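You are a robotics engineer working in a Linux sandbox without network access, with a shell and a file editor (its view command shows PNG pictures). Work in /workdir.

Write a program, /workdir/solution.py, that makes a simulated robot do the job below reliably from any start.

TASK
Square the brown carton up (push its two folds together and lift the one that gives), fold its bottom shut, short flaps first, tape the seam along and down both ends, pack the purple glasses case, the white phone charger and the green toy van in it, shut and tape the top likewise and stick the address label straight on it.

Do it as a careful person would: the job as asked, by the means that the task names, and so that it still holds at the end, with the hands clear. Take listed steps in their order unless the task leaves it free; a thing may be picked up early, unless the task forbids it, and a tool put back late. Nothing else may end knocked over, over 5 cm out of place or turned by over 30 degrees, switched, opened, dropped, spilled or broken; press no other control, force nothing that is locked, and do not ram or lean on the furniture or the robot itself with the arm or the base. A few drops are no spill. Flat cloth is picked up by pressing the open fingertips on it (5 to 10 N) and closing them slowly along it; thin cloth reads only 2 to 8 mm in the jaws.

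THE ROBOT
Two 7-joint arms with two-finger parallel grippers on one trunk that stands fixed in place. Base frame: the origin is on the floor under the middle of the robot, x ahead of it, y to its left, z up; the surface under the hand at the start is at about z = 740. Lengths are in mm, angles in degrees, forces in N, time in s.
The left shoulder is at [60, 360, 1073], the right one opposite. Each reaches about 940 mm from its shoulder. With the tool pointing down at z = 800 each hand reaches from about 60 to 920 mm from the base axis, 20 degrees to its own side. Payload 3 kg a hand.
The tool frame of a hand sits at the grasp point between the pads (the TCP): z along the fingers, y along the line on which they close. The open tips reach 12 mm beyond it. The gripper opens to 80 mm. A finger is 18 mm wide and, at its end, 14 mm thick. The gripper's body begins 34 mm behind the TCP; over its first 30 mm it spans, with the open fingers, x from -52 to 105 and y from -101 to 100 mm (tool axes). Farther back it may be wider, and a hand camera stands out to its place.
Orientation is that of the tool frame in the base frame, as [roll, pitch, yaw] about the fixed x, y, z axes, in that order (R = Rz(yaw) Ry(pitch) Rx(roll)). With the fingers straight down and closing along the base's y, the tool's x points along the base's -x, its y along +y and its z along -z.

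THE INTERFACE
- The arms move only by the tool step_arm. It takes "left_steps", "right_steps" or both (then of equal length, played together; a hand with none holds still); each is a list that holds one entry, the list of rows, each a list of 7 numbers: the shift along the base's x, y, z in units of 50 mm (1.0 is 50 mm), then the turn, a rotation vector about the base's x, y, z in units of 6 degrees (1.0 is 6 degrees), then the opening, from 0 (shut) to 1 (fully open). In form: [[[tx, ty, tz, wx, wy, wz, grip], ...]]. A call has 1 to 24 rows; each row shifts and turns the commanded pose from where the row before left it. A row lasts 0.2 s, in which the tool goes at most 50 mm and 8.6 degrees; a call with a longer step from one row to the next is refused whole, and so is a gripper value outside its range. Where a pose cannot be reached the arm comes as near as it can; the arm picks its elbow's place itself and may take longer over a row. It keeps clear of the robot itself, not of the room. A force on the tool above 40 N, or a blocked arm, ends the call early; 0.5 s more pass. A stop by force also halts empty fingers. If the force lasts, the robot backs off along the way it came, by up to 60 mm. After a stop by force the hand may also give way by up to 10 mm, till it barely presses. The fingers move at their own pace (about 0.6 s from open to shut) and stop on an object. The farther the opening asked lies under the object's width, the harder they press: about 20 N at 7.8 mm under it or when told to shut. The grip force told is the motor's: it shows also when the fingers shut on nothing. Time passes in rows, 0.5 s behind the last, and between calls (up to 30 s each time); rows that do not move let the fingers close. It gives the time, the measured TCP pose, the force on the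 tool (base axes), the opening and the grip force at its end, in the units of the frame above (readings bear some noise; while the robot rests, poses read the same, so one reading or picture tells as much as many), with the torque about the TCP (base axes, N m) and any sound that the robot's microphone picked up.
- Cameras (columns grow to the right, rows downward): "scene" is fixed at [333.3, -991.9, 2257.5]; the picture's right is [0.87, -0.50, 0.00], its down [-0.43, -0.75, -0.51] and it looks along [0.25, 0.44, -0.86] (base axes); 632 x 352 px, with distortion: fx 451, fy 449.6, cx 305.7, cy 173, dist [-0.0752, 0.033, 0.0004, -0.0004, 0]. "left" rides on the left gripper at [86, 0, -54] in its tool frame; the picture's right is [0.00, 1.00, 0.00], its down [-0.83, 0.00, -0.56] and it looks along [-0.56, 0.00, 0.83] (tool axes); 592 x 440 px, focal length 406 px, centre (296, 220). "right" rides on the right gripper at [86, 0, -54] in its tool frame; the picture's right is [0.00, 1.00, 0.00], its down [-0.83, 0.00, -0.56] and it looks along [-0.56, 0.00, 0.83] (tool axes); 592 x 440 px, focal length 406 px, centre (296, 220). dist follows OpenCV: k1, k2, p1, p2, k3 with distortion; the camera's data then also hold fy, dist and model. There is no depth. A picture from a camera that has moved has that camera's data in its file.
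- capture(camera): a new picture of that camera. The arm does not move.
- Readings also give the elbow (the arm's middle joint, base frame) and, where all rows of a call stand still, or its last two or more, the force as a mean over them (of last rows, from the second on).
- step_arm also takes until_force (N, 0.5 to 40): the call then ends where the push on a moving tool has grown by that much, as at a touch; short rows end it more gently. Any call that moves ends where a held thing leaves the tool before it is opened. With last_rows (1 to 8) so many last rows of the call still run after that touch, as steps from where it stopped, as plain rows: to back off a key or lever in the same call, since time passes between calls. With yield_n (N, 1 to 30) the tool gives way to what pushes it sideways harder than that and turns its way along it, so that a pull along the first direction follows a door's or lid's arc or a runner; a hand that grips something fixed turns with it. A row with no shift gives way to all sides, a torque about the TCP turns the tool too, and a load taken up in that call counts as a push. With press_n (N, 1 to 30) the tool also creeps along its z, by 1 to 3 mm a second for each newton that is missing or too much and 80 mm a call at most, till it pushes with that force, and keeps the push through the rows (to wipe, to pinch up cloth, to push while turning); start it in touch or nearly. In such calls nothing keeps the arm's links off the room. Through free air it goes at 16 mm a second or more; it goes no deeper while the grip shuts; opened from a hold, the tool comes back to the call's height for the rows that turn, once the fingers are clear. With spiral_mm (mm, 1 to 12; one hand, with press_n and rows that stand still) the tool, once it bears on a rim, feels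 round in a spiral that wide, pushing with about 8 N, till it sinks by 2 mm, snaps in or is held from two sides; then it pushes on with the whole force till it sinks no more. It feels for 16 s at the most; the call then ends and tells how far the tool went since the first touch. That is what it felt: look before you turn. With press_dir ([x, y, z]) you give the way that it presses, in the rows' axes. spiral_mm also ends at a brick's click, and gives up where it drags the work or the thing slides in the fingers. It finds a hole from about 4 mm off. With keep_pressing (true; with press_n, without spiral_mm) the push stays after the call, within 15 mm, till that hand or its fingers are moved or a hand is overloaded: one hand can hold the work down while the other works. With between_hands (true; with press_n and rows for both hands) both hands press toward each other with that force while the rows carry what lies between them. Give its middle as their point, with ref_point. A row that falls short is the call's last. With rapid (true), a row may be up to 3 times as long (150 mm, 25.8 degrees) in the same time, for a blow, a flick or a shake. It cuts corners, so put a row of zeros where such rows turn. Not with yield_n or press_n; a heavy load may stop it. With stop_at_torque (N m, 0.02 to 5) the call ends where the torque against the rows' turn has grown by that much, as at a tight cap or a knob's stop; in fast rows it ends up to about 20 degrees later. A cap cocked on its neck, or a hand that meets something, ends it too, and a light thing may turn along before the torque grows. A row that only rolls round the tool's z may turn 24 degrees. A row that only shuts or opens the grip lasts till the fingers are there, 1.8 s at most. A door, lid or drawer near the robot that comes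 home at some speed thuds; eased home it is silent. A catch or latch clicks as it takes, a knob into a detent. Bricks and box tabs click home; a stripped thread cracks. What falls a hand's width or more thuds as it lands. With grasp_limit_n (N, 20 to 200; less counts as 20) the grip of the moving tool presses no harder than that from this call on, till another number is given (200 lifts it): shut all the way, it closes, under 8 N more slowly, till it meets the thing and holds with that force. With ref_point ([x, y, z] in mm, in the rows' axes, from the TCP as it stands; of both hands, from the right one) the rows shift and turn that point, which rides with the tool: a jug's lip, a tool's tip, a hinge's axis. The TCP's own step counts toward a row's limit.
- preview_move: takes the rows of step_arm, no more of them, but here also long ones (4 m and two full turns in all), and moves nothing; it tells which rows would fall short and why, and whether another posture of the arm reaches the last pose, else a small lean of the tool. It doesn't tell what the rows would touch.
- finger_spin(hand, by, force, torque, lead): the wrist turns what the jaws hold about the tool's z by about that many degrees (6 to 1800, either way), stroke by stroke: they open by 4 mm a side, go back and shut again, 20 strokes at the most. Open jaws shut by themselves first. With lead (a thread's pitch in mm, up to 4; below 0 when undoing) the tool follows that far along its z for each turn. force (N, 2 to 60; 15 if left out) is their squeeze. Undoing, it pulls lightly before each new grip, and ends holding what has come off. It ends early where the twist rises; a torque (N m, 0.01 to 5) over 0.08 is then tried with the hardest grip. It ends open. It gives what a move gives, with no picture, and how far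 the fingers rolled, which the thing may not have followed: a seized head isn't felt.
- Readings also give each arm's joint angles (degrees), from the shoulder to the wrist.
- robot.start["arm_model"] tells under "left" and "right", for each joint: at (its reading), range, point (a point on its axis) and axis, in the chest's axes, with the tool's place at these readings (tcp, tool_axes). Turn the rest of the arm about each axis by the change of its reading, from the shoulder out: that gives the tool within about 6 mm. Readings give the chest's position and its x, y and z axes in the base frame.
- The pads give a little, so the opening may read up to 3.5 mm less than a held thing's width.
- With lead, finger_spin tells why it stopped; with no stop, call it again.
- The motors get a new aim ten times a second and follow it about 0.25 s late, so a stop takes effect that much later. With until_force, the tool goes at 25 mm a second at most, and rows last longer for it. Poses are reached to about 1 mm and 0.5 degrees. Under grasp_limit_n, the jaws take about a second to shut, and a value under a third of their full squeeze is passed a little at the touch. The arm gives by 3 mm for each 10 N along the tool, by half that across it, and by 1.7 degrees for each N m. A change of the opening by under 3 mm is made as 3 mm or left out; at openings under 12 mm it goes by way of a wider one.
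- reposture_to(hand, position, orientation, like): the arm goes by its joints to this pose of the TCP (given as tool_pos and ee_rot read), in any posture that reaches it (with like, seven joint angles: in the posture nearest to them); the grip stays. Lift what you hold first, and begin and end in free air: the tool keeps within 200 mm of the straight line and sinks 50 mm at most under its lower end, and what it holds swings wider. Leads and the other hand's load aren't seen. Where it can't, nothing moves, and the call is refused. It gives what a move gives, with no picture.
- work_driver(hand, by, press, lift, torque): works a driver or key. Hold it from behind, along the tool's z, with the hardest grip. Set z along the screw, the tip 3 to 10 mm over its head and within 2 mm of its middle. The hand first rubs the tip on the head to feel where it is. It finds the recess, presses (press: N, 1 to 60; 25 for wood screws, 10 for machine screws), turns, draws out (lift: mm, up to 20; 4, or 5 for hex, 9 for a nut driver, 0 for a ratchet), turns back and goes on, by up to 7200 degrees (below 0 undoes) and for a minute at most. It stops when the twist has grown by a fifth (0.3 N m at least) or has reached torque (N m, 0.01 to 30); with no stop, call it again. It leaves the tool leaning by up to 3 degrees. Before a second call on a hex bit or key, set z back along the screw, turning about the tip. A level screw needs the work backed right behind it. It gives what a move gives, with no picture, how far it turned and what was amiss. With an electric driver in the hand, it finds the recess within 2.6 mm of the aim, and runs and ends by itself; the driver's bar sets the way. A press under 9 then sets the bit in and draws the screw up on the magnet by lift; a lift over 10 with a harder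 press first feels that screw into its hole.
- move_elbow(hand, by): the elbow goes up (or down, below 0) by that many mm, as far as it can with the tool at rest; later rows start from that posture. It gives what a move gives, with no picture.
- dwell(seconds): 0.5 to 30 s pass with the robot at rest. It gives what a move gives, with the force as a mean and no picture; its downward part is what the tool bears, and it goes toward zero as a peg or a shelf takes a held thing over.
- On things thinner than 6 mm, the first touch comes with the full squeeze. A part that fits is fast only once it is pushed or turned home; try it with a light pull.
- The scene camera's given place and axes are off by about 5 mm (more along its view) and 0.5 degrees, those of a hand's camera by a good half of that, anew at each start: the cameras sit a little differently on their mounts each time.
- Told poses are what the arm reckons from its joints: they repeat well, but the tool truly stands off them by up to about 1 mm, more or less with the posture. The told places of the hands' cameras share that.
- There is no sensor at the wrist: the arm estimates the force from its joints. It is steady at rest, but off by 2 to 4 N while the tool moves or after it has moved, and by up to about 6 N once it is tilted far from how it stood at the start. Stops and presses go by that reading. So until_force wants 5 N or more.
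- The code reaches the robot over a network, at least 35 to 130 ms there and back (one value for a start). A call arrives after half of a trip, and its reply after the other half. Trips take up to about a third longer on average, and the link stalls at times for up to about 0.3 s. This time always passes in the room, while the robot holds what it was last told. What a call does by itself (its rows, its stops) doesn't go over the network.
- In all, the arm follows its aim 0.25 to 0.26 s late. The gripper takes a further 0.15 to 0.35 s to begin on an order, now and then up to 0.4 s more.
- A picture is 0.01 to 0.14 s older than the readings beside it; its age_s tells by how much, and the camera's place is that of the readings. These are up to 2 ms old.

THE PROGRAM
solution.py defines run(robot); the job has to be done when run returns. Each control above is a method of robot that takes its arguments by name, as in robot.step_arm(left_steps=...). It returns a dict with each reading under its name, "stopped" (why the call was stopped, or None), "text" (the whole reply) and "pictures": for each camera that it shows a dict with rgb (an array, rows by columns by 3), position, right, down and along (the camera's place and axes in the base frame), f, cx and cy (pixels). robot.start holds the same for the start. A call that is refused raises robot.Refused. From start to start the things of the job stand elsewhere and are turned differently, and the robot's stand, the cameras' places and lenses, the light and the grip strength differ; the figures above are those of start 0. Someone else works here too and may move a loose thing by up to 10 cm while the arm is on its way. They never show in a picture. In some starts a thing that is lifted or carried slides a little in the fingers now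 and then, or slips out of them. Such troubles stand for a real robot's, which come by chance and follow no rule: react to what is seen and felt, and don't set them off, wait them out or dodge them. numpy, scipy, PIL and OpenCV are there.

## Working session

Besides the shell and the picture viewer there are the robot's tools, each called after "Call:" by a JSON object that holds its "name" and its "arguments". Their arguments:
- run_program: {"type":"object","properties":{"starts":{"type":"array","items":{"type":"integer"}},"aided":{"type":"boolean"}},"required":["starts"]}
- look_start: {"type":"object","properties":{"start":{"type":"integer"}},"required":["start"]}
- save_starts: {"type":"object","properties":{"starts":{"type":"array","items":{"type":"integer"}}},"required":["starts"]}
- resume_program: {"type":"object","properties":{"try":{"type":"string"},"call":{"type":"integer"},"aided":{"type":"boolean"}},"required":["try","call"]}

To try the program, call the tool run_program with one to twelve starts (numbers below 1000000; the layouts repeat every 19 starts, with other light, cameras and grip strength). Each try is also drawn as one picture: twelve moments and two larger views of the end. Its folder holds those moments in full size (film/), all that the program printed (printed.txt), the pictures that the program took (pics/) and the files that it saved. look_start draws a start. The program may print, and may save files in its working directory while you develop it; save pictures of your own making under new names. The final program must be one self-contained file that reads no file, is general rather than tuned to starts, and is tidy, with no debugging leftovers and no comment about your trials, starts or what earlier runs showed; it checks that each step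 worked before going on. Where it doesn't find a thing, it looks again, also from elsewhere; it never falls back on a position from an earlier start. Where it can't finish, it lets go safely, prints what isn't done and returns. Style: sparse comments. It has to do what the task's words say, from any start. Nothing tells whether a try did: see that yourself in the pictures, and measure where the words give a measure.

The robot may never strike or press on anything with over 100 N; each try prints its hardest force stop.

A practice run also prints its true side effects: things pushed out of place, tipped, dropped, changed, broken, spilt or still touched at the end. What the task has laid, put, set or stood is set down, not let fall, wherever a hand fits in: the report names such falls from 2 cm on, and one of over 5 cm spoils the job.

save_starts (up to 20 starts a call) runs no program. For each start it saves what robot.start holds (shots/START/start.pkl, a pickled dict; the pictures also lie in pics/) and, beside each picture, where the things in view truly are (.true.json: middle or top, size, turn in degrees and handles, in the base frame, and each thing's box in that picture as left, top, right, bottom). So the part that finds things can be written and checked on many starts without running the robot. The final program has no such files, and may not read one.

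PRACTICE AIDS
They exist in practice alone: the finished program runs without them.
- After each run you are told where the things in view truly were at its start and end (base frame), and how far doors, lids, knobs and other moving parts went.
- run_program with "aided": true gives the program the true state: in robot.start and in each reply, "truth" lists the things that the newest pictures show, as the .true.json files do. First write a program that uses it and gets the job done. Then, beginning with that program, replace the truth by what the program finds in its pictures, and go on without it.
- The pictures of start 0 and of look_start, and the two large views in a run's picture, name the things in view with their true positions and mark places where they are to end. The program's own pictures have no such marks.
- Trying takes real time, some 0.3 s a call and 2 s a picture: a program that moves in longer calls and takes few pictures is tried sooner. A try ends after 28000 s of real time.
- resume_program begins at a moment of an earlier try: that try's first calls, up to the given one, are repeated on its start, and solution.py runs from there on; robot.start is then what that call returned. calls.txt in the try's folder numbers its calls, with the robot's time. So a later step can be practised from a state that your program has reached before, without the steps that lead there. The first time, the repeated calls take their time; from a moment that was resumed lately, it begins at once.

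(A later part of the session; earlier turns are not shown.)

```bash
cd /workdir; cat src/p1_base.py; cat src/mk.py
```

```text
"""Squares a carton up, shuts and tapes its bottom, packs it, shuts and tapes its top and labels it."""
import copy
import itertools
from contextlib import suppress

import cv2
import numpy as np
from scipy.optimize import minimize
from scipy.spatial.transform import Rotation

X, Y, Z = np.eye(3)
HANDS = ('left', 'right')
SIDE = {'left': 1, 'right': -1}
TABLE = 740.0


class Trouble(Exception):
    """A step did not work."""


def vec(*v):
    return np.array(v[0] if len(v) == 1 else v, float)


def unit(v):
    return vec(v) / np.linalg.norm(v)


def sin(a):
    return np.sin(np.radians(a))


def cos(a):
    return np.cos(np.radians(a))


def wrap(a, period=360):
    return (a + period / 2) % period - period / 2


def heading(v):
    return np.degrees(np.arctan2(v[1], v[0]))


def level(a):
    return vec(cos(a), sin(a), 0)


def at(p, z):
    return vec(p[0], p[1], z)


def rot(axis, a):
    return Rotation.from_rotvec(unit(axis) * np.radians(a)).as_matrix()


def angle_between(R, Q):
    return np.degrees(Rotation.from_matrix(R @ Q.T).magnitude())


def frame(z, x):
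    z = unit(z)
    x = unit(x - z * (x @ z))
    return np.column_stack([x, np.cross(z, x), z])


def down(camera, lean=0):
    """Fingers down, the camera toward the level direction given; a lean above 0 raises the camera."""
    return frame(camera * sin(lean) - Z * cos(lean), camera * cos(lean) + Z * sin(lean))


DOWN = down(-X)
SHOULDER = {'left': vec(60, 360, 1073), 'right': vec(60, -360, 1073)}
MID_AZIMUTH = {'left': 115, 'right': 245}


def azimuth(hand, R):
    """The camera's heading, counted within the range that the wrist can roll through."""
    a = heading(np.cross(Z, R[:, 1])) if abs(R[2, 1]) < .5 else heading(R[:, 0])
    return MID_AZIMUTH[hand] + wrap(a - MID_AZIMUTH[hand])


def reach_left(hand, p, R):
    """How many mm the arm could stretch beyond this pose."""
    d = R.T @ (SHOULDER[hand] - p) + 207 * Z
    return 715 - np.hypot(np.hypot(d[0], d[1]) - 88, d[2])


def within_reach(hand, p, R, margin=2):
    for _ in range(3):
        spare = reach_left(hand, p, R)
        p = p + unit(at(SHOULDER[hand] - p, 0)) * (np.clip(spare, margin, 509) - spare)
    return p


class Arms:
    """Moves the hands through waypoints (position, orientation, gap, least rows); None keeps a value."""

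    def __init__(self, robot):
        self.robot = robot
        self.now = robot.start
        self.grip = {h: 0 if self.now[h + '_grasp_force'] > 5 else min(1, self.gap(h) / 80) for h in HANDS}
        self.heard = ''
        self.sync()

    def sync(self):
        self.aim = {h: self.pose(h) for h in HANDS}

    def pose(self, h):
        return vec(self.now[h + '_tool_pos']), Rotation.from_euler('xyz', self.now[h + '_ee_rot'], degrees=True).as_matrix()

    def p(self, h):
        return self.aim[h][0].copy()

    def R(self, h):
        return self.aim[h][1].copy()

    def gap(self, h):
        return self.now[h + '_finger_gap']

    def force(self, h):
        return vec(self.now[h + '_ft_force'])

    def leg(self, h, p, R, n):
        """n rows from the aim to this pose, bent where the arm cannot stretch or fold so far."""
        p0, R0 = self.aim[h]
        spin = Rotation.from_matrix(R @ R0.T).as_rotvec()
        places = [p0] + [within_reach(h, p0 + (p - p0) * k, Rotation.from_rotvec(spin * k).as_matrix() @ R0)
                         for k in np.arange(1, n + 1) / n]
        return np.c_[np.diff(places, axis=0) / 50, np.tile(np.degrees(spin) / 6 / n, (n, 1))]

    def plan(self, ways, step, turn):
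        rows = {h: [] for h in ways}
        grip = dict(self.grip)
        for points in itertools.zip_longest(*ways.values()):
            goals, n = {}, 1
            for h, point in zip(ways, points):
                p, R, gap, least = (*(point or ()), None, None, None, None)[:4]
                p, R = goals[h] = self.p(h) if p is None else vec(p), self.R(h) if R is None else R
                if gap is not None:
                    grip[h] = float(np.clip(gap / 80, 0, 1))
                n = max(n, least or 1, int(np.ceil(max(np.linalg.norm(p - self.p(h)) / step, angle_between(R, self.R(h)) / turn))))
            for n in range(n, 3 * n + 1):
                legs = {h: self.leg(h, *goal, n) for h, goal in goals.items()}
                if all(np.linalg.norm(leg[:, :3], axis=1).max() < .98 for leg in legs.values()):
                    break
            for h, leg in legs.items():
                rows[h] += [row + [grip[h]] for row in leg.tolist()]
                self.aim[h] = self.p(h) + 50 * leg[:, :3].sum(0), goals[h][1]
        return rows

    def go(self, left=None, right=None, step=45, turn=8, **options):
        """Returns True where it ended at the touch that until_force asked for."""
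        rows = self.plan({h: w for h, w in zip(HANDS, (left, right)) if w}, step, turn)
        for i in range(0, max(map(len, rows.values())), 24):
            part = {h: r[i:i + 24] for h, r in rows.items()}
            try:
                self.now = self.robot.step_arm(**{h + '_steps': [r] for h, r in part.items()}, **options)
            except self.robot.Refused as why:
                self.sync()
                raise Trouble(f'a move was refused: {why}')
            self.grip.update({h: r[-1][6] for h, r in part.items()})
            lines = self.now['text'].split('\n')
            self.heard += ''.join(' ' + line.strip() for line in lines if line.startswith('heard'))
            why = self.now['stopped'] or next((line for line in lines if 'out of reach' in line), None)
            if why:
                self.sync()
                if 'until_force' in options and 'as was asked' in why:
                    return True
                raise Trouble(why)
        return False

    def move(self, h, *way, **options):
        return self.go(**{h: way}, **options)

    def both(self, pairs, **options):
        return self.go([pair[0] for pair in pairs], [pair[1] for pair in pairs], **options)

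    def path(self, h, p, R, gap=None, over=None):
        """Waypoints to a pose, rolling the wrist the way that it can go, and by way of the height over."""
        p0, R0 = self.aim[h]
        a, b = (p0, vec(p)) if over is None else (at(p0, max(p0[2], over)), at(p, max(p[2], over)))
        way = [(a,)] if a[2] > p0[2] + 1 else []
        roll = azimuth(h, R) - azimuth(h, R0)
        if abs(roll) > 120:
            way.append(((a + b) / 2, rot(Z, roll / 2) @ R0))
        way.append((b, R, gap))
        return way + ([(p,)] if b[2] > p[2] + 1 else [])

    def travel(self, h, p, R, gap=None, over=None):
        self.move(h, *self.path(h, p, R, gap, over))

    def reposture(self, h, p, R):
        """Goes to a pose in free air with the elbow up and the wrist unflipped."""
        like = [0, 15, 0, 100, 0, 75, float(SIDE[h] * (azimuth(h, R) - 180))]
        try:
            self.now = self.robot.reposture_to(hand=h, position=p.tolist(), like=like,
                                               orientation=Rotation.from_matrix(R).as_euler('xyz', degrees=True).tolist())
            self.sync()
        except self.robot.Refused:
            self.travel(h, p, R)

    def shut(self, *hands):
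        self.go(**{h: [(None, None, 0, 6)] for h in hands})

    def bear_down(self, h, force=16):
        for _ in range(6):
            excess = self.force(h)[2] - force
            if abs(excess) < 1.5:
                break
            self.move(h, (self.p(h) + np.clip(excess * .45, -4, 3) * Z,))

    def back_off(self, h, by, gap=None):
        self.move(h, (None, None, gap, 4 if gap else 1), (self.p(h) - by * self.R(h)[:, 2],), step=20)
"""mk.py final | mk.py dev [stop=NAME] [from=RUNGLOB:STAGE] [shots] [once]"""
import sys,glob,pickle,base64,py_compile
P=['p1_base','p2_vision','p3_plan','p4_job']
parts=[open(f'/workdir/src/{p}.py').read() for p in P]; s=''.join(parts)
if sys.argv[1]=='dev':
    o=dict((a.split('=')+[1])[:2] for a in sys.argv[2:]); ST={}
    if 'from' in o:
        g,n=o['from'].split(':')
        for f in sorted(glob.glob(f'/workdir/runs/{g}*/st_{n}.pkl')):
            k,st=pickle.load(open(f,'rb')); ST[k]=base64.b64encode(pickle.dumps(st)).decode(); print(f,'call',st['calls'])
        assert ST
    s+=f"\nSTATES={ST!r}\nSTOP={o.get('stop')!r}\nSHOTS={'shots' in o}\nONCE={'once' in o}\nJOBLINE={sum(p.count(chr(10)) for p in parts[:3])}\n"+open('/workdir/src/dbg.py').read()
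    if 'extra' in o: s+=open(o['extra']).read()
open('/workdir/solution.py','w').write(s); py_compile.compile('/workdir/solution.py',doraise=True)
```

```bash
cd /workdir; cat src/p2_vision.py
```

```text
# ---------------------------------------------------------------- seeing

CAMERA_PLACE = vec(86, 0, -54)
FINGER_MARKS = vec([59.8, 393], [532.2, 393])
FINGER_DEPTH = 85
FINGER_OUTLINE = np.int32([[0, 360], [60, 305], [160, 305], [165, 440], [0, 440]])
# The ranges of hue, of saturation and of brightness, the table's being 1.
COLOURS = {'table': (160, 212, .18, 1, .2, 9), 'card': (12, 52, .24, 1, .2, 9), 'white': (0, 360, 0, .17, .95, 9),
           'purple': (235, 305, .28, 1, .2, 9), 'green': (85, 160, .35, 1, .2, 9), 'red': (-25, 14, .35, 1, .35, 9),
           'tape': (12, 52, .7, 1, .1, 9), 'slate': (198, 260, .05, 1, 0, .95), 'black': (-140, 150, 0, 1, 0, .3)}


def sample(image, points):
    x, y = np.float32(points - .5).transpose(2, 0, 1)
    return cv2.remap(image, x, y, cv2.INTER_LINEAR, borderMode=cv2.BORDER_REPLICATE)


def finger_mark(grey, guess, side):
    """The apex of the V in which an open finger's white body meets its black pad."""
    spots = np.mgrid[-36:37, -36:37].reshape(2, -1).T + guess
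    arms = [unit((side * .48, -.88)), unit((side * .46, .89))]
    normals = [side * np.sign(a[1]) * vec(a[1], -a[0]) for a in arms]
    contrast = []
    for a, n in zip(arms, normals):
        line = spots[:, None] + np.arange(6, 36, 2)[:, None] * a
        contrast.append((sample(grey, line - 2 * n) - sample(grey, line + 2 * n)).mean(1))
    apex = spots[np.argmax(np.minimum(*contrast))]
    across, offsets = np.arange(-5, 5.01, .25), []
    for a, n in zip(arms, normals):
        profile = sample(grey, apex + np.arange(10, 32)[:, None, None] * a + across[:, None] * n).mean(0)
        edge = -np.diff(profile)
        edge = np.maximum(0, edge - .3 * edge.max())
        offsets.append(n @ apex + edge @ (across[1:] - .125) / edge.sum())
    return np.linalg.solve(normals, offsets)


def calibrate(picture):
    """A hand camera's shift and roll on its mount and its colour gains, from the open fingers."""
    rgb = np.float32(picture['rgb'])
    a, b = (finger_mark(rgb.mean(2), m, s) for m, s in zip(FINGER_MARKS, (1, -1)))
    middle = vec(picture['cx'], picture['cy'])
    depth = FINGER_DEPTH * np.ptp(FINGER_MARKS[:, 0]) / np.linalg.norm(b - a)
    roll = rot(Z, -heading(b - a))
    nominal = FINGER_DEPTH * np.r_[(FINGER_MARKS.mean(0) - middle) / picture['f'], 1]
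    seen = depth * np.r_[((a + b) / 2 - middle) / picture['f'], 1]
    patch = np.mgrid[-3:4, -6:7].transpose(1, 2, 0)
    white = sample(rgb, np.vstack([patch + a - (10, 0), patch + b + (10, 0)])).mean((0, 1))
    return nominal - roll @ seen, roll, white.mean() / white


class View:
    """A picture of a hand camera, taken with open fingers."""

    def __init__(self, picture, calibration):
        shift, roll, gains = calibration
        axes = np.column_stack([picture['right'], picture['down'], picture['along']])
        self.place, self.axes = vec(picture['position']) + axes @ shift, axes @ roll
        self.f, self.middle = picture['f'], vec(picture['cx'], picture['cy'])
        self.rgb = rgb = cv2.GaussianBlur(np.float32(picture['rgb'] * gains / 255), (0, 0), .8)
        self.hsv = cv2.cvtColor(rgb, cv2.COLOR_RGB2HSV).transpose(2, 0, 1)
        h, s, v = self.hsv
        teal = v[(np.abs(h - 190) < 12) & (s > .25)]
        v /= np.median(teal) if teal.size > 5000 else .4
        self.known = np.ones(rgb.shape[:2], np.uint8)
        cv2.fillPoly(self.known, [FINGER_OUTLINE], 0)
        self.known &= self.known[:, ::-1]
        self.masks = {}

    def mask(self, colours):
        if colours not in self.masks:
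            h, s, v = self.hsv
            m = np.zeros(h.shape, bool)
            for h0, h1, s0, s1, v0, v1 in (COLOURS[c] for c in colours.split()):
                m |= ((h - h0) % 360 <= h1 - h0) & (s >= s0) & (s <= s1) & (v >= v0) & (v <= v1)
            m = cv2.morphologyEx(np.uint8(m), cv2.MORPH_CLOSE, np.ones((5, 5)))
            self.masks[colours] = m & self.known
        return self.masks[colours]

    def without(self, parts):
        """The same view with the outlines of these parts left out."""
        view, drawn = copy.copy(self), np.zeros_like(self.known)
        for part in parts:
            cv2.fillConvexPoly(drawn, cv2.convexHull(np.int32(self.project(part))), 1)
        view.known, view.masks = self.known & ~cv2.dilate(drawn, np.ones((9, 9))), {}
        return view

    def project(self, points):
        d = (points - self.place) @ self.axes
        return self.middle + self.f * d[..., :2] / np.maximum(d[..., 2:], 20)

    def hit(self, pixels, z):
        d = np.c_[(vec(pixels) + .5 - self.middle) / self.f, np.ones(len(pixels))] @ self.axes.T
        return self.place + d * (z - self.place[2]) / np.minimum(d[:, 2:], -.05)

    def redness(self, points):
        red, green, _ = sample(self.rgb, self.project(points)[None])[0].mean(0)
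        return np.log((red + .005) / (green + .005))

    def handle_width(self):
        """How wide the held tape gun's handle looks, which changes when the gun turns between the fingers."""
        return self.mask('red')[220:300].mean()

    def shows(self, points):
        """The share of these points that lies within the picture and clear of the fingers."""
        x, y = np.int32(self.project(points)).T
        rows, columns = self.known.shape
        return np.mean((x >= 0) & (x < columns) & (y >= 0) & (y < rows) & (self.known[y % rows, x % columns] > 0))

    def overlap(self, parts, colours, ring=0, covers=()):
        """Counts the seen pixels, and those of that colour, in the outline of convex parts and in a ring round it."""
        outlines = [self.project(part) - .5 for part in parts]
        corners = np.vstack(outlines)
        x0, y0 = np.maximum(corners.min(0) - ring - 1, 0).astype(int)
        x1, y1 = np.minimum(corners.max(0) + ring + 2, self.known.shape[::-1]).astype(int)
        if x1 <= x0 or y1 <= y0:
            return np.zeros(4)
        drawn = np.zeros((y1 - y0, x1 - x0), np.uint8)
        for i, outline in enumerate(outlines + [self.project(cover) - .5 for cover in covers]):
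            cv2.fillConvexPoly(drawn, cv2.convexHull(np.int32(np.round((outline - (x0, y0)) * 16))), int(i < len(parts)), shift=4)
        known, mask = self.known[y0:y1, x0:x1], self.mask(colours)[y0:y1, x0:x1]
        rim = cv2.dilate(drawn, np.ones((2 * ring + 1,) * 2)) - drawn if ring else drawn[:1, :1]
        return vec([cv2.countNonZero(a & b) if a.shape == b.shape else 0 for a in (drawn, rim) for b in (known, mask)])

    def seeds(self, colours, z, width):
        """Middles of the patches of that colour that are about so wide, as points at the height z."""
        room = cv2.distanceTransform(self.mask(colours), cv2.DIST_L2, 5)
        found = []
        for _ in range(30):
            _, r, _, pixel = cv2.minMaxLoc(room)
            if r < 4:
                break
            point = self.hit([pixel], z)[0]
            if .25 < r * ((point - self.place) @ self.axes[:, 2]) / self.f / width < .95:
                found.append(point)
            cv2.circle(room, pixel, int(1.5 * r), 0, -1)
        return found

    def table(self):
        """The outline of the part of the table that is seen."""
        m = cv2.morphologyEx(self.mask('table'), cv2.MORPH_OPEN, np.ones((9, 9)))
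        outline = max(cv2.findContours(m, cv2.RETR_EXTERNAL, cv2.CHAIN_APPROX_SIMPLE)[0], key=cv2.contourArea)
        return self.hit(outline[:, 0], TABLE)[:, :2]


def placed(points, pose):
    return points @ rot(Z, pose[2]).T + at(pose, TABLE)


def inside(outline, p):
    return cv2.pointPolygonTest(outline, (float(p[0]), float(p[1])), True)


def block(xs, ys, zs):
    return vec(list(itertools.product(xs, ys, zs)))


def rounded(length, width, r, zs, x=0, y=0):
    return vec([(x + np.sign(cos(a)) * (length / 2 - r) + r * cos(a), y + np.sign(sin(a)) * (width / 2 - r) + r * sin(a), z)
                for a in range(9, 360, 18) for z in zs])


class Shape:
    """A thing's looks. Its pose is x, y, turn and whatever else build takes."""

    def __init__(self, name, colours, build, height, width, turns, extra=(), ground=None):
        self.name, self.colours, self.build, self.ground = name, colours, build, ground
        self.height, self.width, self.turns, self.extra = height, width, turns, extra

    def parts(self, pose):
        c, s = cos(pose[2]), sin(pose[2])
        turn = vec([c, s, 0], [-s, c, 0], Z)
        return [part @ turn + at(pose, TABLE) for part in self.build(*pose[3:])]

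    def covers(self, view, pose):
        return ()

    def count(self, views, pose, colours, ring=0):
        parts = self.parts(pose)
        return sum(v.overlap(parts, colours, ring, self.covers(v, pose)) for v in views)

    def shown(self, views, pose):
        return max(v.shows(np.vstack(self.parts(pose))) for v in views)

    def score(self, views, pose):
        """Near 1 where the colour fills the outline and ends there."""
        area, filled, rim, spilt = self.count(views, pose, self.colours, 4 if self.width < 100 else 10)
        if area < 300 or self.shown(views, pose) < .3:
            return 0
        score = filled / area - spilt / max(rim, 1)
        if self.ground:
            _, _, rim, ground = self.count(views, pose, self.ground, 7)
            score -= max(0, .5 - ground / max(rim, 1))
        return score

    def fit(self, views, pose, scale=12):
        def misfit(q):
            area, filled, _, _ = self.count(views, q, self.colours)
            return area - 2 * filled

        pose = vec(pose)
        for s in (scale, 3):
            simplex = np.vstack([pose, pose + np.diag([s, s, s * .6] + [s * .6] * (len(pose) - 3))])
            pose = minimize(misfit, pose, method='Nelder-Mead',
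                            options={'initial_simplex': simplex, 'xatol': .15, 'fatol': np.inf, 'maxfev': 350}).x
        return self.score(views, pose), pose

    def search(self, views, table, near=None):
        """The best fit: at the pose near if it fits there, else anywhere on the table."""
        if near is not None and len(near) != 3 + len(self.extra):
            near = np.r_[near[:3], self.extra]
        fits = [] if near is None else [self.fit(views, near)]
        if fits and fits[0][0] > .8:
            return fits[0]
        extra = self.extra if near is None else near[3:]
        spots = [p for v in views for p in v.seeds(self.colours, TABLE + self.height, self.width)
                 if inside(table, p) > 15 and p[0] < 1000]
        guesses = [np.r_[p[:2], a, extra] for p in spots for a in self.turns]
        guesses.sort(key=lambda q: -self.score(views, q) - self.shown(views, q) / 5)
        fits += [self.fit(views, q) for q in guesses[:5]]
        return max(fits, key=lambda fit: fit[0] + self.shown(views, fit[1]) / 5, default=(0, None))


# The carton: lengths between its creases, its board, and its pivots' heights when it stands on its flaps or its bottom.
LONG, SHORT, BOARD, FLAP = 240, 170, 3.5, 86
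HALF_LONG, HALF_SHORT = (LONG + BOARD) / 2, (SHORT + BOARD) / 2
HIGH_RIM, LOW_RIM = TABLE + 182.5, TABLE + 98.5


def tube(shear):
    """The four walls with their flaps unfolded: along the long walls, across them, along the creases."""
    a, b = vec(LONG / 2, 0, 0), SHORT / 2 * level(shear)
    corners = [-a - b, a - b, a + b, b - a]
    walls = []
    for i, (p, q) in enumerate(zip(corners, corners[1:] + corners[:1])):
        along = unit(q - p)
        out, half = BOARD * np.cross(along, Z), 132.5 if i % 2 else 136
        walls.append(vec([c + o + w * Z for c in (p + along, q - along) for o in (0, out) for w in (-half, half)]))
    return walls


def lying(shear):
    lift = BOARD + SHORT / 2 * sin(shear)
    return [wall[:, (0, 2, 1)] + lift * Z for wall in tube(shear)]


def standing(shear):
    return [np.vstack(tube(shear)) + 136 * Z]


def box(rim, long_flaps=(90, 90), short_flaps=(90, 90)):
    """The squared carton, seam along x, with its upper flaps folded in by these angles."""
    h = rim - TABLE
    parts = [block((-123.5, 123.5), (-88.5, 88.5), (0, h + BOARD))]
    for s, a, b in zip((1, -1), long_flaps, short_flaps):
        parts.append(vec([(x, s * (HALF_SHORT - r * sin(a)), h + BOARD + r * cos(a)) for x in (-119, 119) for r in (0, FLAP)]))
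        parts.append(vec([(s * (HALF_LONG - r * sin(b)), y, h + r * cos(b)) for y in (-84, 84) for r in (0, FLAP)]))
    return parts


def rigid(*parts):
    return lambda: parts


HALF_TURN, FULL_TURN, ABOUT_X = range(0, 180, 20), range(0, 360, 20), range(-30, 31, 15)
LYING = Shape('carton', 'card', lying, 12, 272, range(-135, -44, 15), (2,))
STANDING = Shape('carton', 'card black', standing, 136, 200, range(-120, -59, 15), (27,))
BOTTOM_UP = Shape('carton', 'card black', lambda a, b: box(HIGH_RIM, (a, b)), 186, 177, ABOUT_X, (47, 47))
OPEN_BOX = Shape('carton', 'card black purple', lambda a, b, c, d: box(LOW_RIM, (a, b), (c, d)), 140, 200, ABOUT_X,
                 (0, 0, 0, 0))
SHUT_BOX = Shape('carton', 'card black', lambda a, b: box(LOW_RIM, (a, b)), 102, 177, ABOUT_X, (47, 47))
LABEL, STUCK_LABEL = (Shape('label', 'white', rigid(block((-57.3, 57.3), (-38.3, 38.3), (z,))), z, 76, range(-80, 81, 20),
                            ground=ground) for z, ground in ((75, 'slate'), (104, 'card')))
CASE = Shape('glasses case', 'purple', rigid(np.vstack([rounded(152, 52.7, 14, (9, 28.5)), rounded(142, 43, 9, (0, 36))])),
             18, 55, HALF_TURN)
CHARGER = Shape('charger', 'white', rigid(np.vstack([rounded(54, 46, 6, (5, 25)), rounded(50, 42, 4, (2, 28))])),
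                14, 55, HALF_TURN)
VAN = Shape('toy van', 'white green', rigid(block((-42, 42), (-18, 18), (6, 20)), block((-42, 26), (-17, 17), (20, 38))),
            20, 45, FULL_TURN)

# The tape gun as it lies on its side plate, from the hub of its roll; x toward its nose.
GUN_HANDLE, GUN_ROLL = rounded(132, 21.5, 6, (16, 43), -120.5, -27), rounded(110, 110, 55, (5, 55))
GUN_NOSE = np.vstack([rounded(24, 24, 12, (5, 55), 107.5, -61), block((47,), (29,), (5, 55))])
GUN_PLATE = vec([-72, -40, 2], [-72, 10, 2], [0, 20, 2], [112, -48, 2], [116, -70, 2])
GUN = Shape('tape gun', 'red', rigid(rounded(72, 72, 36, (57,)), GUN_HANDLE), 57, 72, range(-180, 180, 6))
ANY_HANDLE = Shape('handle', 'red', rigid(rounded(128, 23, 6, (8, 34))), 21, 30, HALF_TURN)


class Lie(Shape):
    """One of the ways in which the tape gun can come to rest: rolled about its length, and its nose raised by the pitch."""

    def __init__(self, roll, pitch):
        self.roll, self.axes = roll, rot(Y, -pitch) @ rot(X, roll)
        self.lowest = min((np.vstack([GUN_HANDLE, GUN_ROLL, GUN_NOSE, GUN_PLATE - 2 * Z]) - 30 * Z) @ self.axes[2])
        parts = (GUN_HANDLE, GUN_ROLL, GUN_NOSE[:-2], GUN_NOSE[[0, 1, -2, -1]])
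        super().__init__('tape gun', 'red tape', rigid(*map(self.rolled, parts)), 45, 60, range(-180, 180, 8))

    def rolled(self, points):
        return (points - 30 * Z) @ self.axes.T - self.lowest * Z

    def unrolled(self, points, pose):
        return ((points - at(pose, TABLE)) @ rot(Z, pose[2]) + self.lowest * Z) @ self.axes + 30 * Z

    def covers(self, view, pose):
        return [placed(self.rolled(GUN_PLATE), pose)] if self.unrolled(view.place, pose)[2] < 0 else []

    def on_handle(self, x):
        return self.rolled(vec(x, -27, 30))

    def match(self, views, handle, turn):
        """How many pixels speak for this lie, where the handle is seen, and the pose."""
        pose = self.fit(views, at(handle - rot(Z, turn) @ self.on_handle(-120), turn))[1]
        area, filled, _, _ = self.count(views, pose, self.colours)
        return 2 * filled - area, self, pose


LIES = Lie(0, 0), Lie(90, 6.8), Lie(180, 4.2), Lie(-90, 21.9)
```

```bash
cd /workdir; cat src/p3_plan.py; cat src/dbg.py; cat dev/drops.py
```

```text
# ---------------------------------------------------------------- room for the hands

def grid(spacing, *spans):
    return block(*(np.linspace(a, b, int(np.ceil(abs(b - a) / spacing)) + 1) for a, b in spans))


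FINGER = np.vstack([grid(10, (-9, 9), (0, 14), (-8, 12)), grid(13, (-10, 10), (0, 25), (-34, -22))])
BODY = np.vstack([grid(20, (-20, 20), (-102, 102), (-100, -34)), grid(18, (-52, -28), (-17, 17), (-78, -42)),
                  grid(16, (76, 108), (-16, 16), (-77, -45)), grid(30, (-44, 44), (-44, 44), (-198, -108))])


def hand_points(p, R, gap):
    finger = FINGER + gap / 2 * Y
    return np.vstack([finger, finger * (1, -1, 1), BODY]) @ R.T + p


# Rounded blocks in a thing's own frame: x, y, length, width, bottom, top, corner radius.
BULK = {'tape gun': [(0, 0, 110, 110, 0, 58, 55), (-121, -27, 132, 22, 0, 44, 5), (-60, -14, 50, 52, 0, 12, 0),
                     (68, -40, 105, 68, 0, 55, 12)],
        'label': [(26, 0, 120, 118, 0, 75, 4), (-38, 0, 38, 76, 71, 77, 0)],
        'flat carton': [(0, 0, 414, 272, 0, 13, 0)],
        'open carton': [(0, 0, 256, 320, 0, 190, 0)],
        'shut carton': [(0, 0, 248, 178, 0, 245, 0)],
        'glasses case': [(0, 0, 152, 54, 0, 36, 14)],
        'charger': [(0, 0, 54, 46, 0, 28, 6), (0, 0, 84, 16, 8, 20, 0)],
        'toy van': [(0, 0, 88, 39, 0, 38, 2)]}


def clearance(points, things):
    """The least distance of the points from things given as {name: pose}."""
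    least = 99.0
    for name, pose in things.items():
        local = (points - at(pose, TABLE)) @ rot(Z, pose[2])
        for x, y, length, width, bottom, top, r in BULK[name]:
            d = np.abs(local - (x, y, (top + bottom) / 2)) - (length / 2 - r, width / 2 - r, (top - bottom) / 2)
            side = np.hypot(*np.maximum(d[:, :2], 0).T) + np.minimum(d[:, :2].max(1), 0) - r
            apart = np.hypot(np.maximum(side, 0), np.maximum(d[:, 2], 0)) + np.minimum(np.maximum(side, d[:, 2]), 0)
            least = min(least, apart.min())
    return least


class Item:
    """A thing to pack: its size, the height of the grip and the grip's offsets from its middle, the packing one first."""
    LEAN = 23

    def __init__(self, shape, length, width, height, grip, offsets):
        self.shape, self.name = shape, shape.name
        self.width, self.grip, self.offsets = width, grip, offsets
        self.gap = width + 22
        self.top = grid(20, (-length / 2, length / 2), (-width / 2, width / 2), (height, height))

    def grasp(self, pose, lean, offset, tilt):
        d = level(pose[2])
        return at(pose, TABLE + self.grip) + offset * d, rot(d, tilt) @ down(d, lean)

    def hover(self, pose, style):
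        p, R = self.grasp(pose, style[0], 0, 0)
        return p + R @ vec(30, 0, -130), R

    def room(self, pose, style, others):
        p, R = self.grasp(pose, *style)
        hand = hand_points(p, R, self.gap)
        limits = (reach_left('left', p, R), reach_left('left', *self.hover(pose, style)),
                  172 - abs(azimuth('left', R) - MID_AZIMUTH['left']), 3 * (hand[:, 2].min() - TABLE - 3))
        points = np.vstack([hand, placed(self.top, pose)])
        return min(*limits, clearance(np.vstack([points - k * R[:, 2] for k in (0, 25, 55)]), others))

    def best_grasp(self, pose, others, packing, facing=180):
        """The room round the best grasp, the pose as that grasp faces it, and its style: lean, offset and tilt."""
        leans, offsets = ((self.LEAN,), self.offsets[:1]) if packing else ((self.LEAN, 10, 0, -12, -22), self.offsets)
        options = []
        for skew, tilt in ((0, 0),) if packing else ((0, 0), (20, 0), (-20, 0), *itertools.product((0, 20, -20), (12, -12))):
            for turn, lean, offset in itertools.product((0, 180), leans, offsets):
                axis, style = pose[2] + turn, (lean, offset, tilt)
                q = at(pose, axis + skew) + offset * (level(axis) - level(axis + skew))
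                room = self.room(q, style, others)
                effort = (abs(azimuth('left', down(level(q[2]))) - facing) + 3 * abs(lean - self.LEAN)
                          + 5 * abs(offset - self.offsets[0]) + 10 * (abs(skew) + abs(tilt)))
                options.append((min(room, 13) - effort / 100, room, q, style))
            best = max(options, key=lambda option: option[0])[1:]
            if best[0] > 2:
                break
        return best

    def best_spot(self, pose, style, others, table, least_y):
        """A free place to the left of least_y from which it can be taken for packing."""
        spots = []
        for x, y, turn in itertools.product(range(560, 870, 15), np.arange(least_y + 25, 460, 15), range(90, 271, 45)):
            q = vec(x, y, turn)
            top = placed(self.top, q)
            room = min(top[:, 1].min() - least_y + 4, min(inside(table, c) for c in top[[0, len(top) // 2, -1]]) - 30)
            if room > 0:
                apart = clearance(top, others)
                effort = np.hypot(x - pose[0], y - pose[1]) + abs(turn - azimuth('left', down(level(pose[2])))) / 2
                spots.append((min(room, apart - 20, 10) + min(apart, 70) / 10 - effort / 60, q))
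        spots.sort(key=lambda s: -s[0])

        def merit(spot):
            room = min(self.room(spot[1], style, others), self.best_grasp(spot[1], others, True)[0])
            return spot[0] + 2 * min(room, 10)

        if not spots:
            raise Trouble(f'there is no room to put the {self.name} aside')
        return max(spots[:80], key=merit)[1]


ITEMS = (Item(CASE, 152, 53, 36, 29, (7, -10, 28, -28, 45, -45)), Item(CHARGER, 84, 46, 28, 25, (0, -8, 8)),
         Item(VAN, 88, 38, 38, 34, (0, -12, 12)))


def on_fallen_gun(lie, pose, x, skew=180, lean=0):
    p, R = placed(lie.on_handle(x), pose), down(level(pose[2] + skew), lean)
    return p + max(0, TABLE + 4 - hand_points(p, R, 60)[:, 2].min()) * Z, R


def best_hold(lie, pose, others):
    """The room round the best grasp of the fallen gun's handle, and that grasp."""
    options = []
    for x, turn, skew, lean in itertools.product(range(-80, -171, -15), (0, 180), range(-54, 55, 18), (-20, 0, 20, 35, 48, 58)):
        p, R = on_fallen_gun(lie, pose, x, turn + skew, lean)
        hand, body = hand_points(p, R, 60), BODY @ R.T + p
        room = min(reach_left('right', p, R), 172 - abs(azimuth('right', R) - MID_AZIMUTH['right']),
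                   clearance(np.vstack([hand - k * R[:, 2] for k in (0, 35, 70)]), others),
                   clearance(lie.unrolled(body, pose) + TABLE * Z, {'tape gun': np.zeros(3)}) + 4)
        options.append((min(room, 12) - (abs(skew) + abs(lean) + abs(x + 110) / 4) / 20, room, p, R))
    return max(options, key=lambda option: option[0])[1:]


def folds(pose, shear=None):
    """The left and right folds of the lying carton, as they stand or with the right one lifted, and its long axis."""
    u = level(pose[2])
    left = at(pose, TABLE + BOARD) - (LONG + SHORT * cos(pose[3])) / 2 * u
    shear = pose[3] if shear is None else shear
    return left, left + (LONG + SHORT * cos(shear)) * u + SHORT * sin(shear) * Z, u


def on_folds(pose, shear=None, squeeze=0, lean=8):
    """Both hands' poses with their fingertips' edges against the folds."""
    left, right, u = folds(pose, shear)
    corner, Rl, Rr = vec(-9, 0, 12), down(-u, -lean), down(u, -8)
    return (left + squeeze * u + max(0, lean - 8) * .05 * Z - Rl @ corner, Rl, 60), (right - squeeze * u - Rr @ corner, Rr, 60)


def askew(pose):
    return abs(pose[2] + 90) > 6


def room_at_folds(pose, others):
    """The room for the hands to turn the flat carton square to the table or, once it is, to open it."""
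    room = []
    for turn in np.linspace(pose[2], -90, 3) if askew(pose) else pose[2:3]:
        q = vec(*pose[:2], turn, pose[3])
        hands = [*on_folds(q, squeeze=-10), on_folds(q, lean=8 if askew(pose) else 21)[0]]
        room += [reach_left(h, p + rise * Z, R) for h, (p, R, _) in zip(HANDS, hands) for rise in (0, 150)]
        room += [clearance(np.vstack([hand_points(*h) for h in hands]), others),
                 clearance(placed(grid(25, (-207, 207), (-136, 136), (8, 8)), q), others) - 3]
    return min(room)


def place_to_open(pose, others, near_edge):
    """The place that the flat carton is best slid to; its own, if that will do."""
    def room(q):
        return min(room_at_folds(q, others), q[0] - near_edge - 65, 16 if askew(q) else min(q[0] - 635, 16))

    if room(pose) > 6:
        return pose
    return max((pose + (x, y, 0, 0) for x in range(-120, 61, 10) for y in range(-40, 101, 10)),
               key=lambda q: room(q) - np.hypot(*(q - pose)[:2]) / 15)

# ==== DEV ONLY ====
import pickle, json, sys, base64, traceback, builtins, time
np.set_printoptions(precision=1, suppress=True, linewidth=200)
JOINTS = True
DBG = {'calls': 0, 'truth': {}, 'pics': 0}
def log(*a):
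    with open('log.txt', 'a') as f: builtins.print(*a, file=f)
class Spy:
    def __init__(s, r): s._r = r; s.start = r.start; s.Refused = r.Refused; s._t(r.start)
    def _t(s, o):
        t = o.get('truth') or []
        if isinstance(t, dict): t = t['things']
        if t: DBG['truth'] = {x['name']: x for x in t}
        DBG['last'] = o
    def __getattr__(s, n):
        def f(**k):
            DBG['calls'] += 1
            o = getattr(s._r, n)(**k); s._t(o)
            if n == 'capture':
                p = o['pictures'][k['camera']]; name = 'v%03d%s' % (DBG['calls'], k['camera'][0])
                cv2.imwrite(name + '.png', p['rgb'][..., ::-1])
                json.dump({**{a: np.asarray(v).tolist() for a, v in p.items() if a != 'rgb'}, 'truth': DBG['truth']}, open(name + '.json', 'w'))
            elif n in ('step_arm', 'reposture_to'):
                fr = sys._getframe(1)
                while isinstance(fr.f_locals.get('self'), Arms) or fr.f_code.co_name == 'lead': fr = fr.f_back
                odd = [l for l in o['text'].split('\n') if l and not l.startswith(('left_', 'right_', 'right j', 'left j', 'chest', 'clock', 'stops so far'))]
                hs = ' '.join('%s %s F%s g%.1f/%.0f' % (h[0].upper(), ','.join('%.0f' % x for x in o[h + '_tool_pos']), ','.join('%.0f' % x for x in o[h + '_ft_force']), o[h + '_finger_gap'], o[h + '_grasp_force']) + (' q' + ','.join('%.0f' % x for x in o[h + '_joint angles']) if JOINTS else '') for h in HANDS if h + '_steps' in k or k.get('hand') == h)
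                log('%d t%.0f %s:%d' % (DBG['calls'], o['clock'], fr.f_code.co_name, fr.f_lineno - JOBLINE), hs, angles(), ' '.join(odd)[:150])
            return o
        return f
def angles():
    T = DBG['truth']; s = ' '.join(''.join(w[0] for w in n.split()[2:]) + '%.0f' % t['now'] for n, t in sorted(T.items()) if 'now' in t and (abs(t['now']) > 2.5 and ('flap' in n or 'left wall' in n) and not ('bottom' in n and abs(t['now'] - 90) < 2) and not ('wall' in n and abs(t['now'] - 89) < 2)))
    return '|' + s + ' ' + carton()
def carton():
    T = DBG['truth']
    for e in ('bottom', 'top'):
        for a, b in (('front', 'back'), ('left', 'right')):
            A_, B_ = T.get(f'brown carton {a} {e} flap'), T.get(f'brown carton {b} {e} flap')
            if A_ and B_:
                c = (vec(A_['pivot']) + vec(B_['pivot'])) / 2
                return '@%.0f,%.0f,%.0f %s%.0f' % (*c, e[0] + a[0], wrap(heading(A_['axis']), 180))
    return ''
TRUE = {'glasses case': 'purple glasses case', 'charger': 'white phone charger', 'toy van': 'green toy van', 'label': 'address label', 'tape gun': 'red tape gun'}
_search = Shape.search
def search(self, views, table, near=None):
    t0 = time.process_time(); s, q = _search(self, views, table, near); t = DBG['truth'].get(TRUE.get(self.name))
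    log('   see', self.name, '%.2f' % s, q, 'true', (t['centre'], t['yaw'], t.get('tilt')) if t else angles(), '%.1fs' % (time.process_time() - t0))
    return s, q
Shape.search = search
def _logged(cls, name, fmt):
    f = getattr(cls, name)
    def g(s, *a, **k):
        r = f(s, *a, **k); log('   ' + fmt(s, r, *a)); return r
    setattr(cls, name, g)
_logged(View, 'handle_width', lambda s, r: 'gun %.3f' % r)
_logged(View, 'redness', lambda s, r, p: 'redness %.2f' % r)
_logged(Job, 'look_in', lambda s, r, it: 'look_in %s %s x%.0f true %s' % (r, s.pose[it.name], s.along_carton(it), DBG['truth'].get(TRUE[it.name], {}).get('centre')))
def run(robot):
    robot = Spy(robot); job = Job(robot); steps = job.steps(); first = 0
    if STATES:
        key = min(STATES, key=lambda k: np.abs(vec(k) - np.r_[robot.start['clock'], robot.start['left_tool_pos'], robot.start['right_tool_pos']]).sum())
        st = pickle.loads(base64.b64decode(STATES[key])); first = st.pop('next'); DBG['calls'] = st.pop('calls')
        job.arms.aim, job.arms.grip = st.pop('aim'), st.pop('grip')
        st.pop('holding', None)
        job.__dict__.update(st)
    names = [s.__name__ for _, s in steps]
    if isinstance(first, str): first = names.index(first)
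    for i in range(first, len(steps)):
        log('==', names[i])
        def step():
            try: return steps[i][1]()
            except Exception as why:
                log('FAILED', traceback.format_exc()[-700:] if not isinstance(why, Trouble) else why); builtins.print('FAILED', names[i], why)
                for c in ('scene', 'left', 'right'): robot.capture(camera=c)
                raise
        try:
            if step() if ONCE else job.attempt(step): return
        except Exception: return
        if SHOTS: robot.capture(camera='scene')
        st = {k: v for k, v in job.__dict__.items() if k not in ('robot', 'arms')}
        st.update(aim=job.arms.aim, grip=job.arms.grip, next=names[i + 1] if i + 1 < len(names) else len(names), calls=DBG['calls'])
        o = job.arms.now
        pickle.dump(((o['clock'], *o['left_tool_pos'], *o['right_tool_pos']), st), open(f'st_{names[i]}.pkl', 'wb'))
        log('== done', names[i], 'call', DBG['calls'], 'real', time.strftime('%H:%M:%S'), 'site', job.site, 'edge', job.near_edge)
        if names[i] == STOP: return
    builtins.print('ALL DONE', round(job.arms.now['clock']))
_logged(Job, 'spot_gun', lambda s, r, c: 'spot %d %s centre %s true %s' % (r[0].roll, r[1], placed(r[0].rolled(vec(-34, -9, 29)), r[1]), [DBG['truth'].get('red tape gun', {}).get(k) for k in ('centre', 'yaw', 'tilt')]))

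# ==== my own drops, to exercise the recovery ====
import random
DROP = {'left': None, 'right': None, 'n': 0, 'job': None, 'off': False}
_take = Job.take
def take(s, h, p, R, width, gap, lift):
    global STOP
    if DROP['job'] is None:
        DROP['rng'] = random.Random(int(s.robot.start['pictures']['left']['rgb'].sum())); DROP['gun'] = DROP['rng'].random() < GUNSHARE; log('DROPS', 'gun' if DROP['gun'] else 'items')
        STOP = 'tape_bottom' if DROP['gun'] else 'fold_top_long_flaps'
    DROP['job'] = s; rng = DROP['rng']; fr = sys._getframe(1); who = fr.f_back.f_code.co_name
    if h == 'right': want, t = DROP['gun'] and who == 'take_gun' and DROP['n'] < 4, rng.uniform(4.5, 11) if DROP['n'] < 3 else rng.uniform(11, 18)
    else: want, t = not DROP['gun'] and who == 'fetch' and DROP['n'] < 5 and rng.random() < .7, rng.uniform(3, 10)
    r = _take(s, h, p, R, width, gap, lift)
    DROP[h] = s.arms.now['clock'] + t if want and DBG['truth'] else None
    return r
Job.take = take
_tape = Job.tape
def tape(s, shape, rim):
    if DROP['job'] and DROP['gun'] and not DROP['off'] and DBG['truth']:
        DROP['off'] = True
        if DROP['rng'].random() < .6:
            s.watch(shape, rim); s.gun_home = s.find_gun(); log('OWN FLIP')
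            s.drag_gun(LIES[0], s.gun_home, vec(s.near_edge + 205, s.site[1] - 440, 0)); s.flip_gun(*s.spot_gun(shape.parts(s.pose['carton'])))
    return _tape(s, shape, rim)
Job.tape = tape
_getattr = Spy.__getattr__
def dropping(s, n):
    f = _getattr(s, n)
    if n != 'step_arm': return f
    def lead(**k):
        job = DROP['job']
        for h in HANDS:
            rows = k.get(h + '_steps')
            if job and rows and DROP[h] and job.loaded(h) and job.arms.now['clock'] + .2 * len(rows[0]) > DROP[h]:
                m = max(1, int((DROP[h] - job.arms.now['clock']) / .2)); DROP[h] = None; DROP['n'] += 1
                wide = min(1, (job.arms.gap(h) + 4) / 80); R_ = [list(r) for r in rows[0][:m + 4]][:20]; R_ += [[0] * 7] * 4
                R_ = [r[:6] + [wide if i >= m - 1 else r[6]] for i, r in enumerate(R_)]
                f(**{h + '_steps': [R_]})
                o = f(**{h + '_steps': [[[0] * 7] * 5]}); job.arms.grip[h] = 0
                log('DROPPED', h, 'gap', o[h + '_finger_gap'])
                if o[h + '_finger_gap'] > 10: job.arms.now = o; job.arms.sync(); raise Trouble('own drop: still held')
                return {**o, 'stopped': 'the held thing left the tool (own drop)'}
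        return f(**k)
    return lead
Spy.__getattr__ = dropping
GUNSHARE = .6
```

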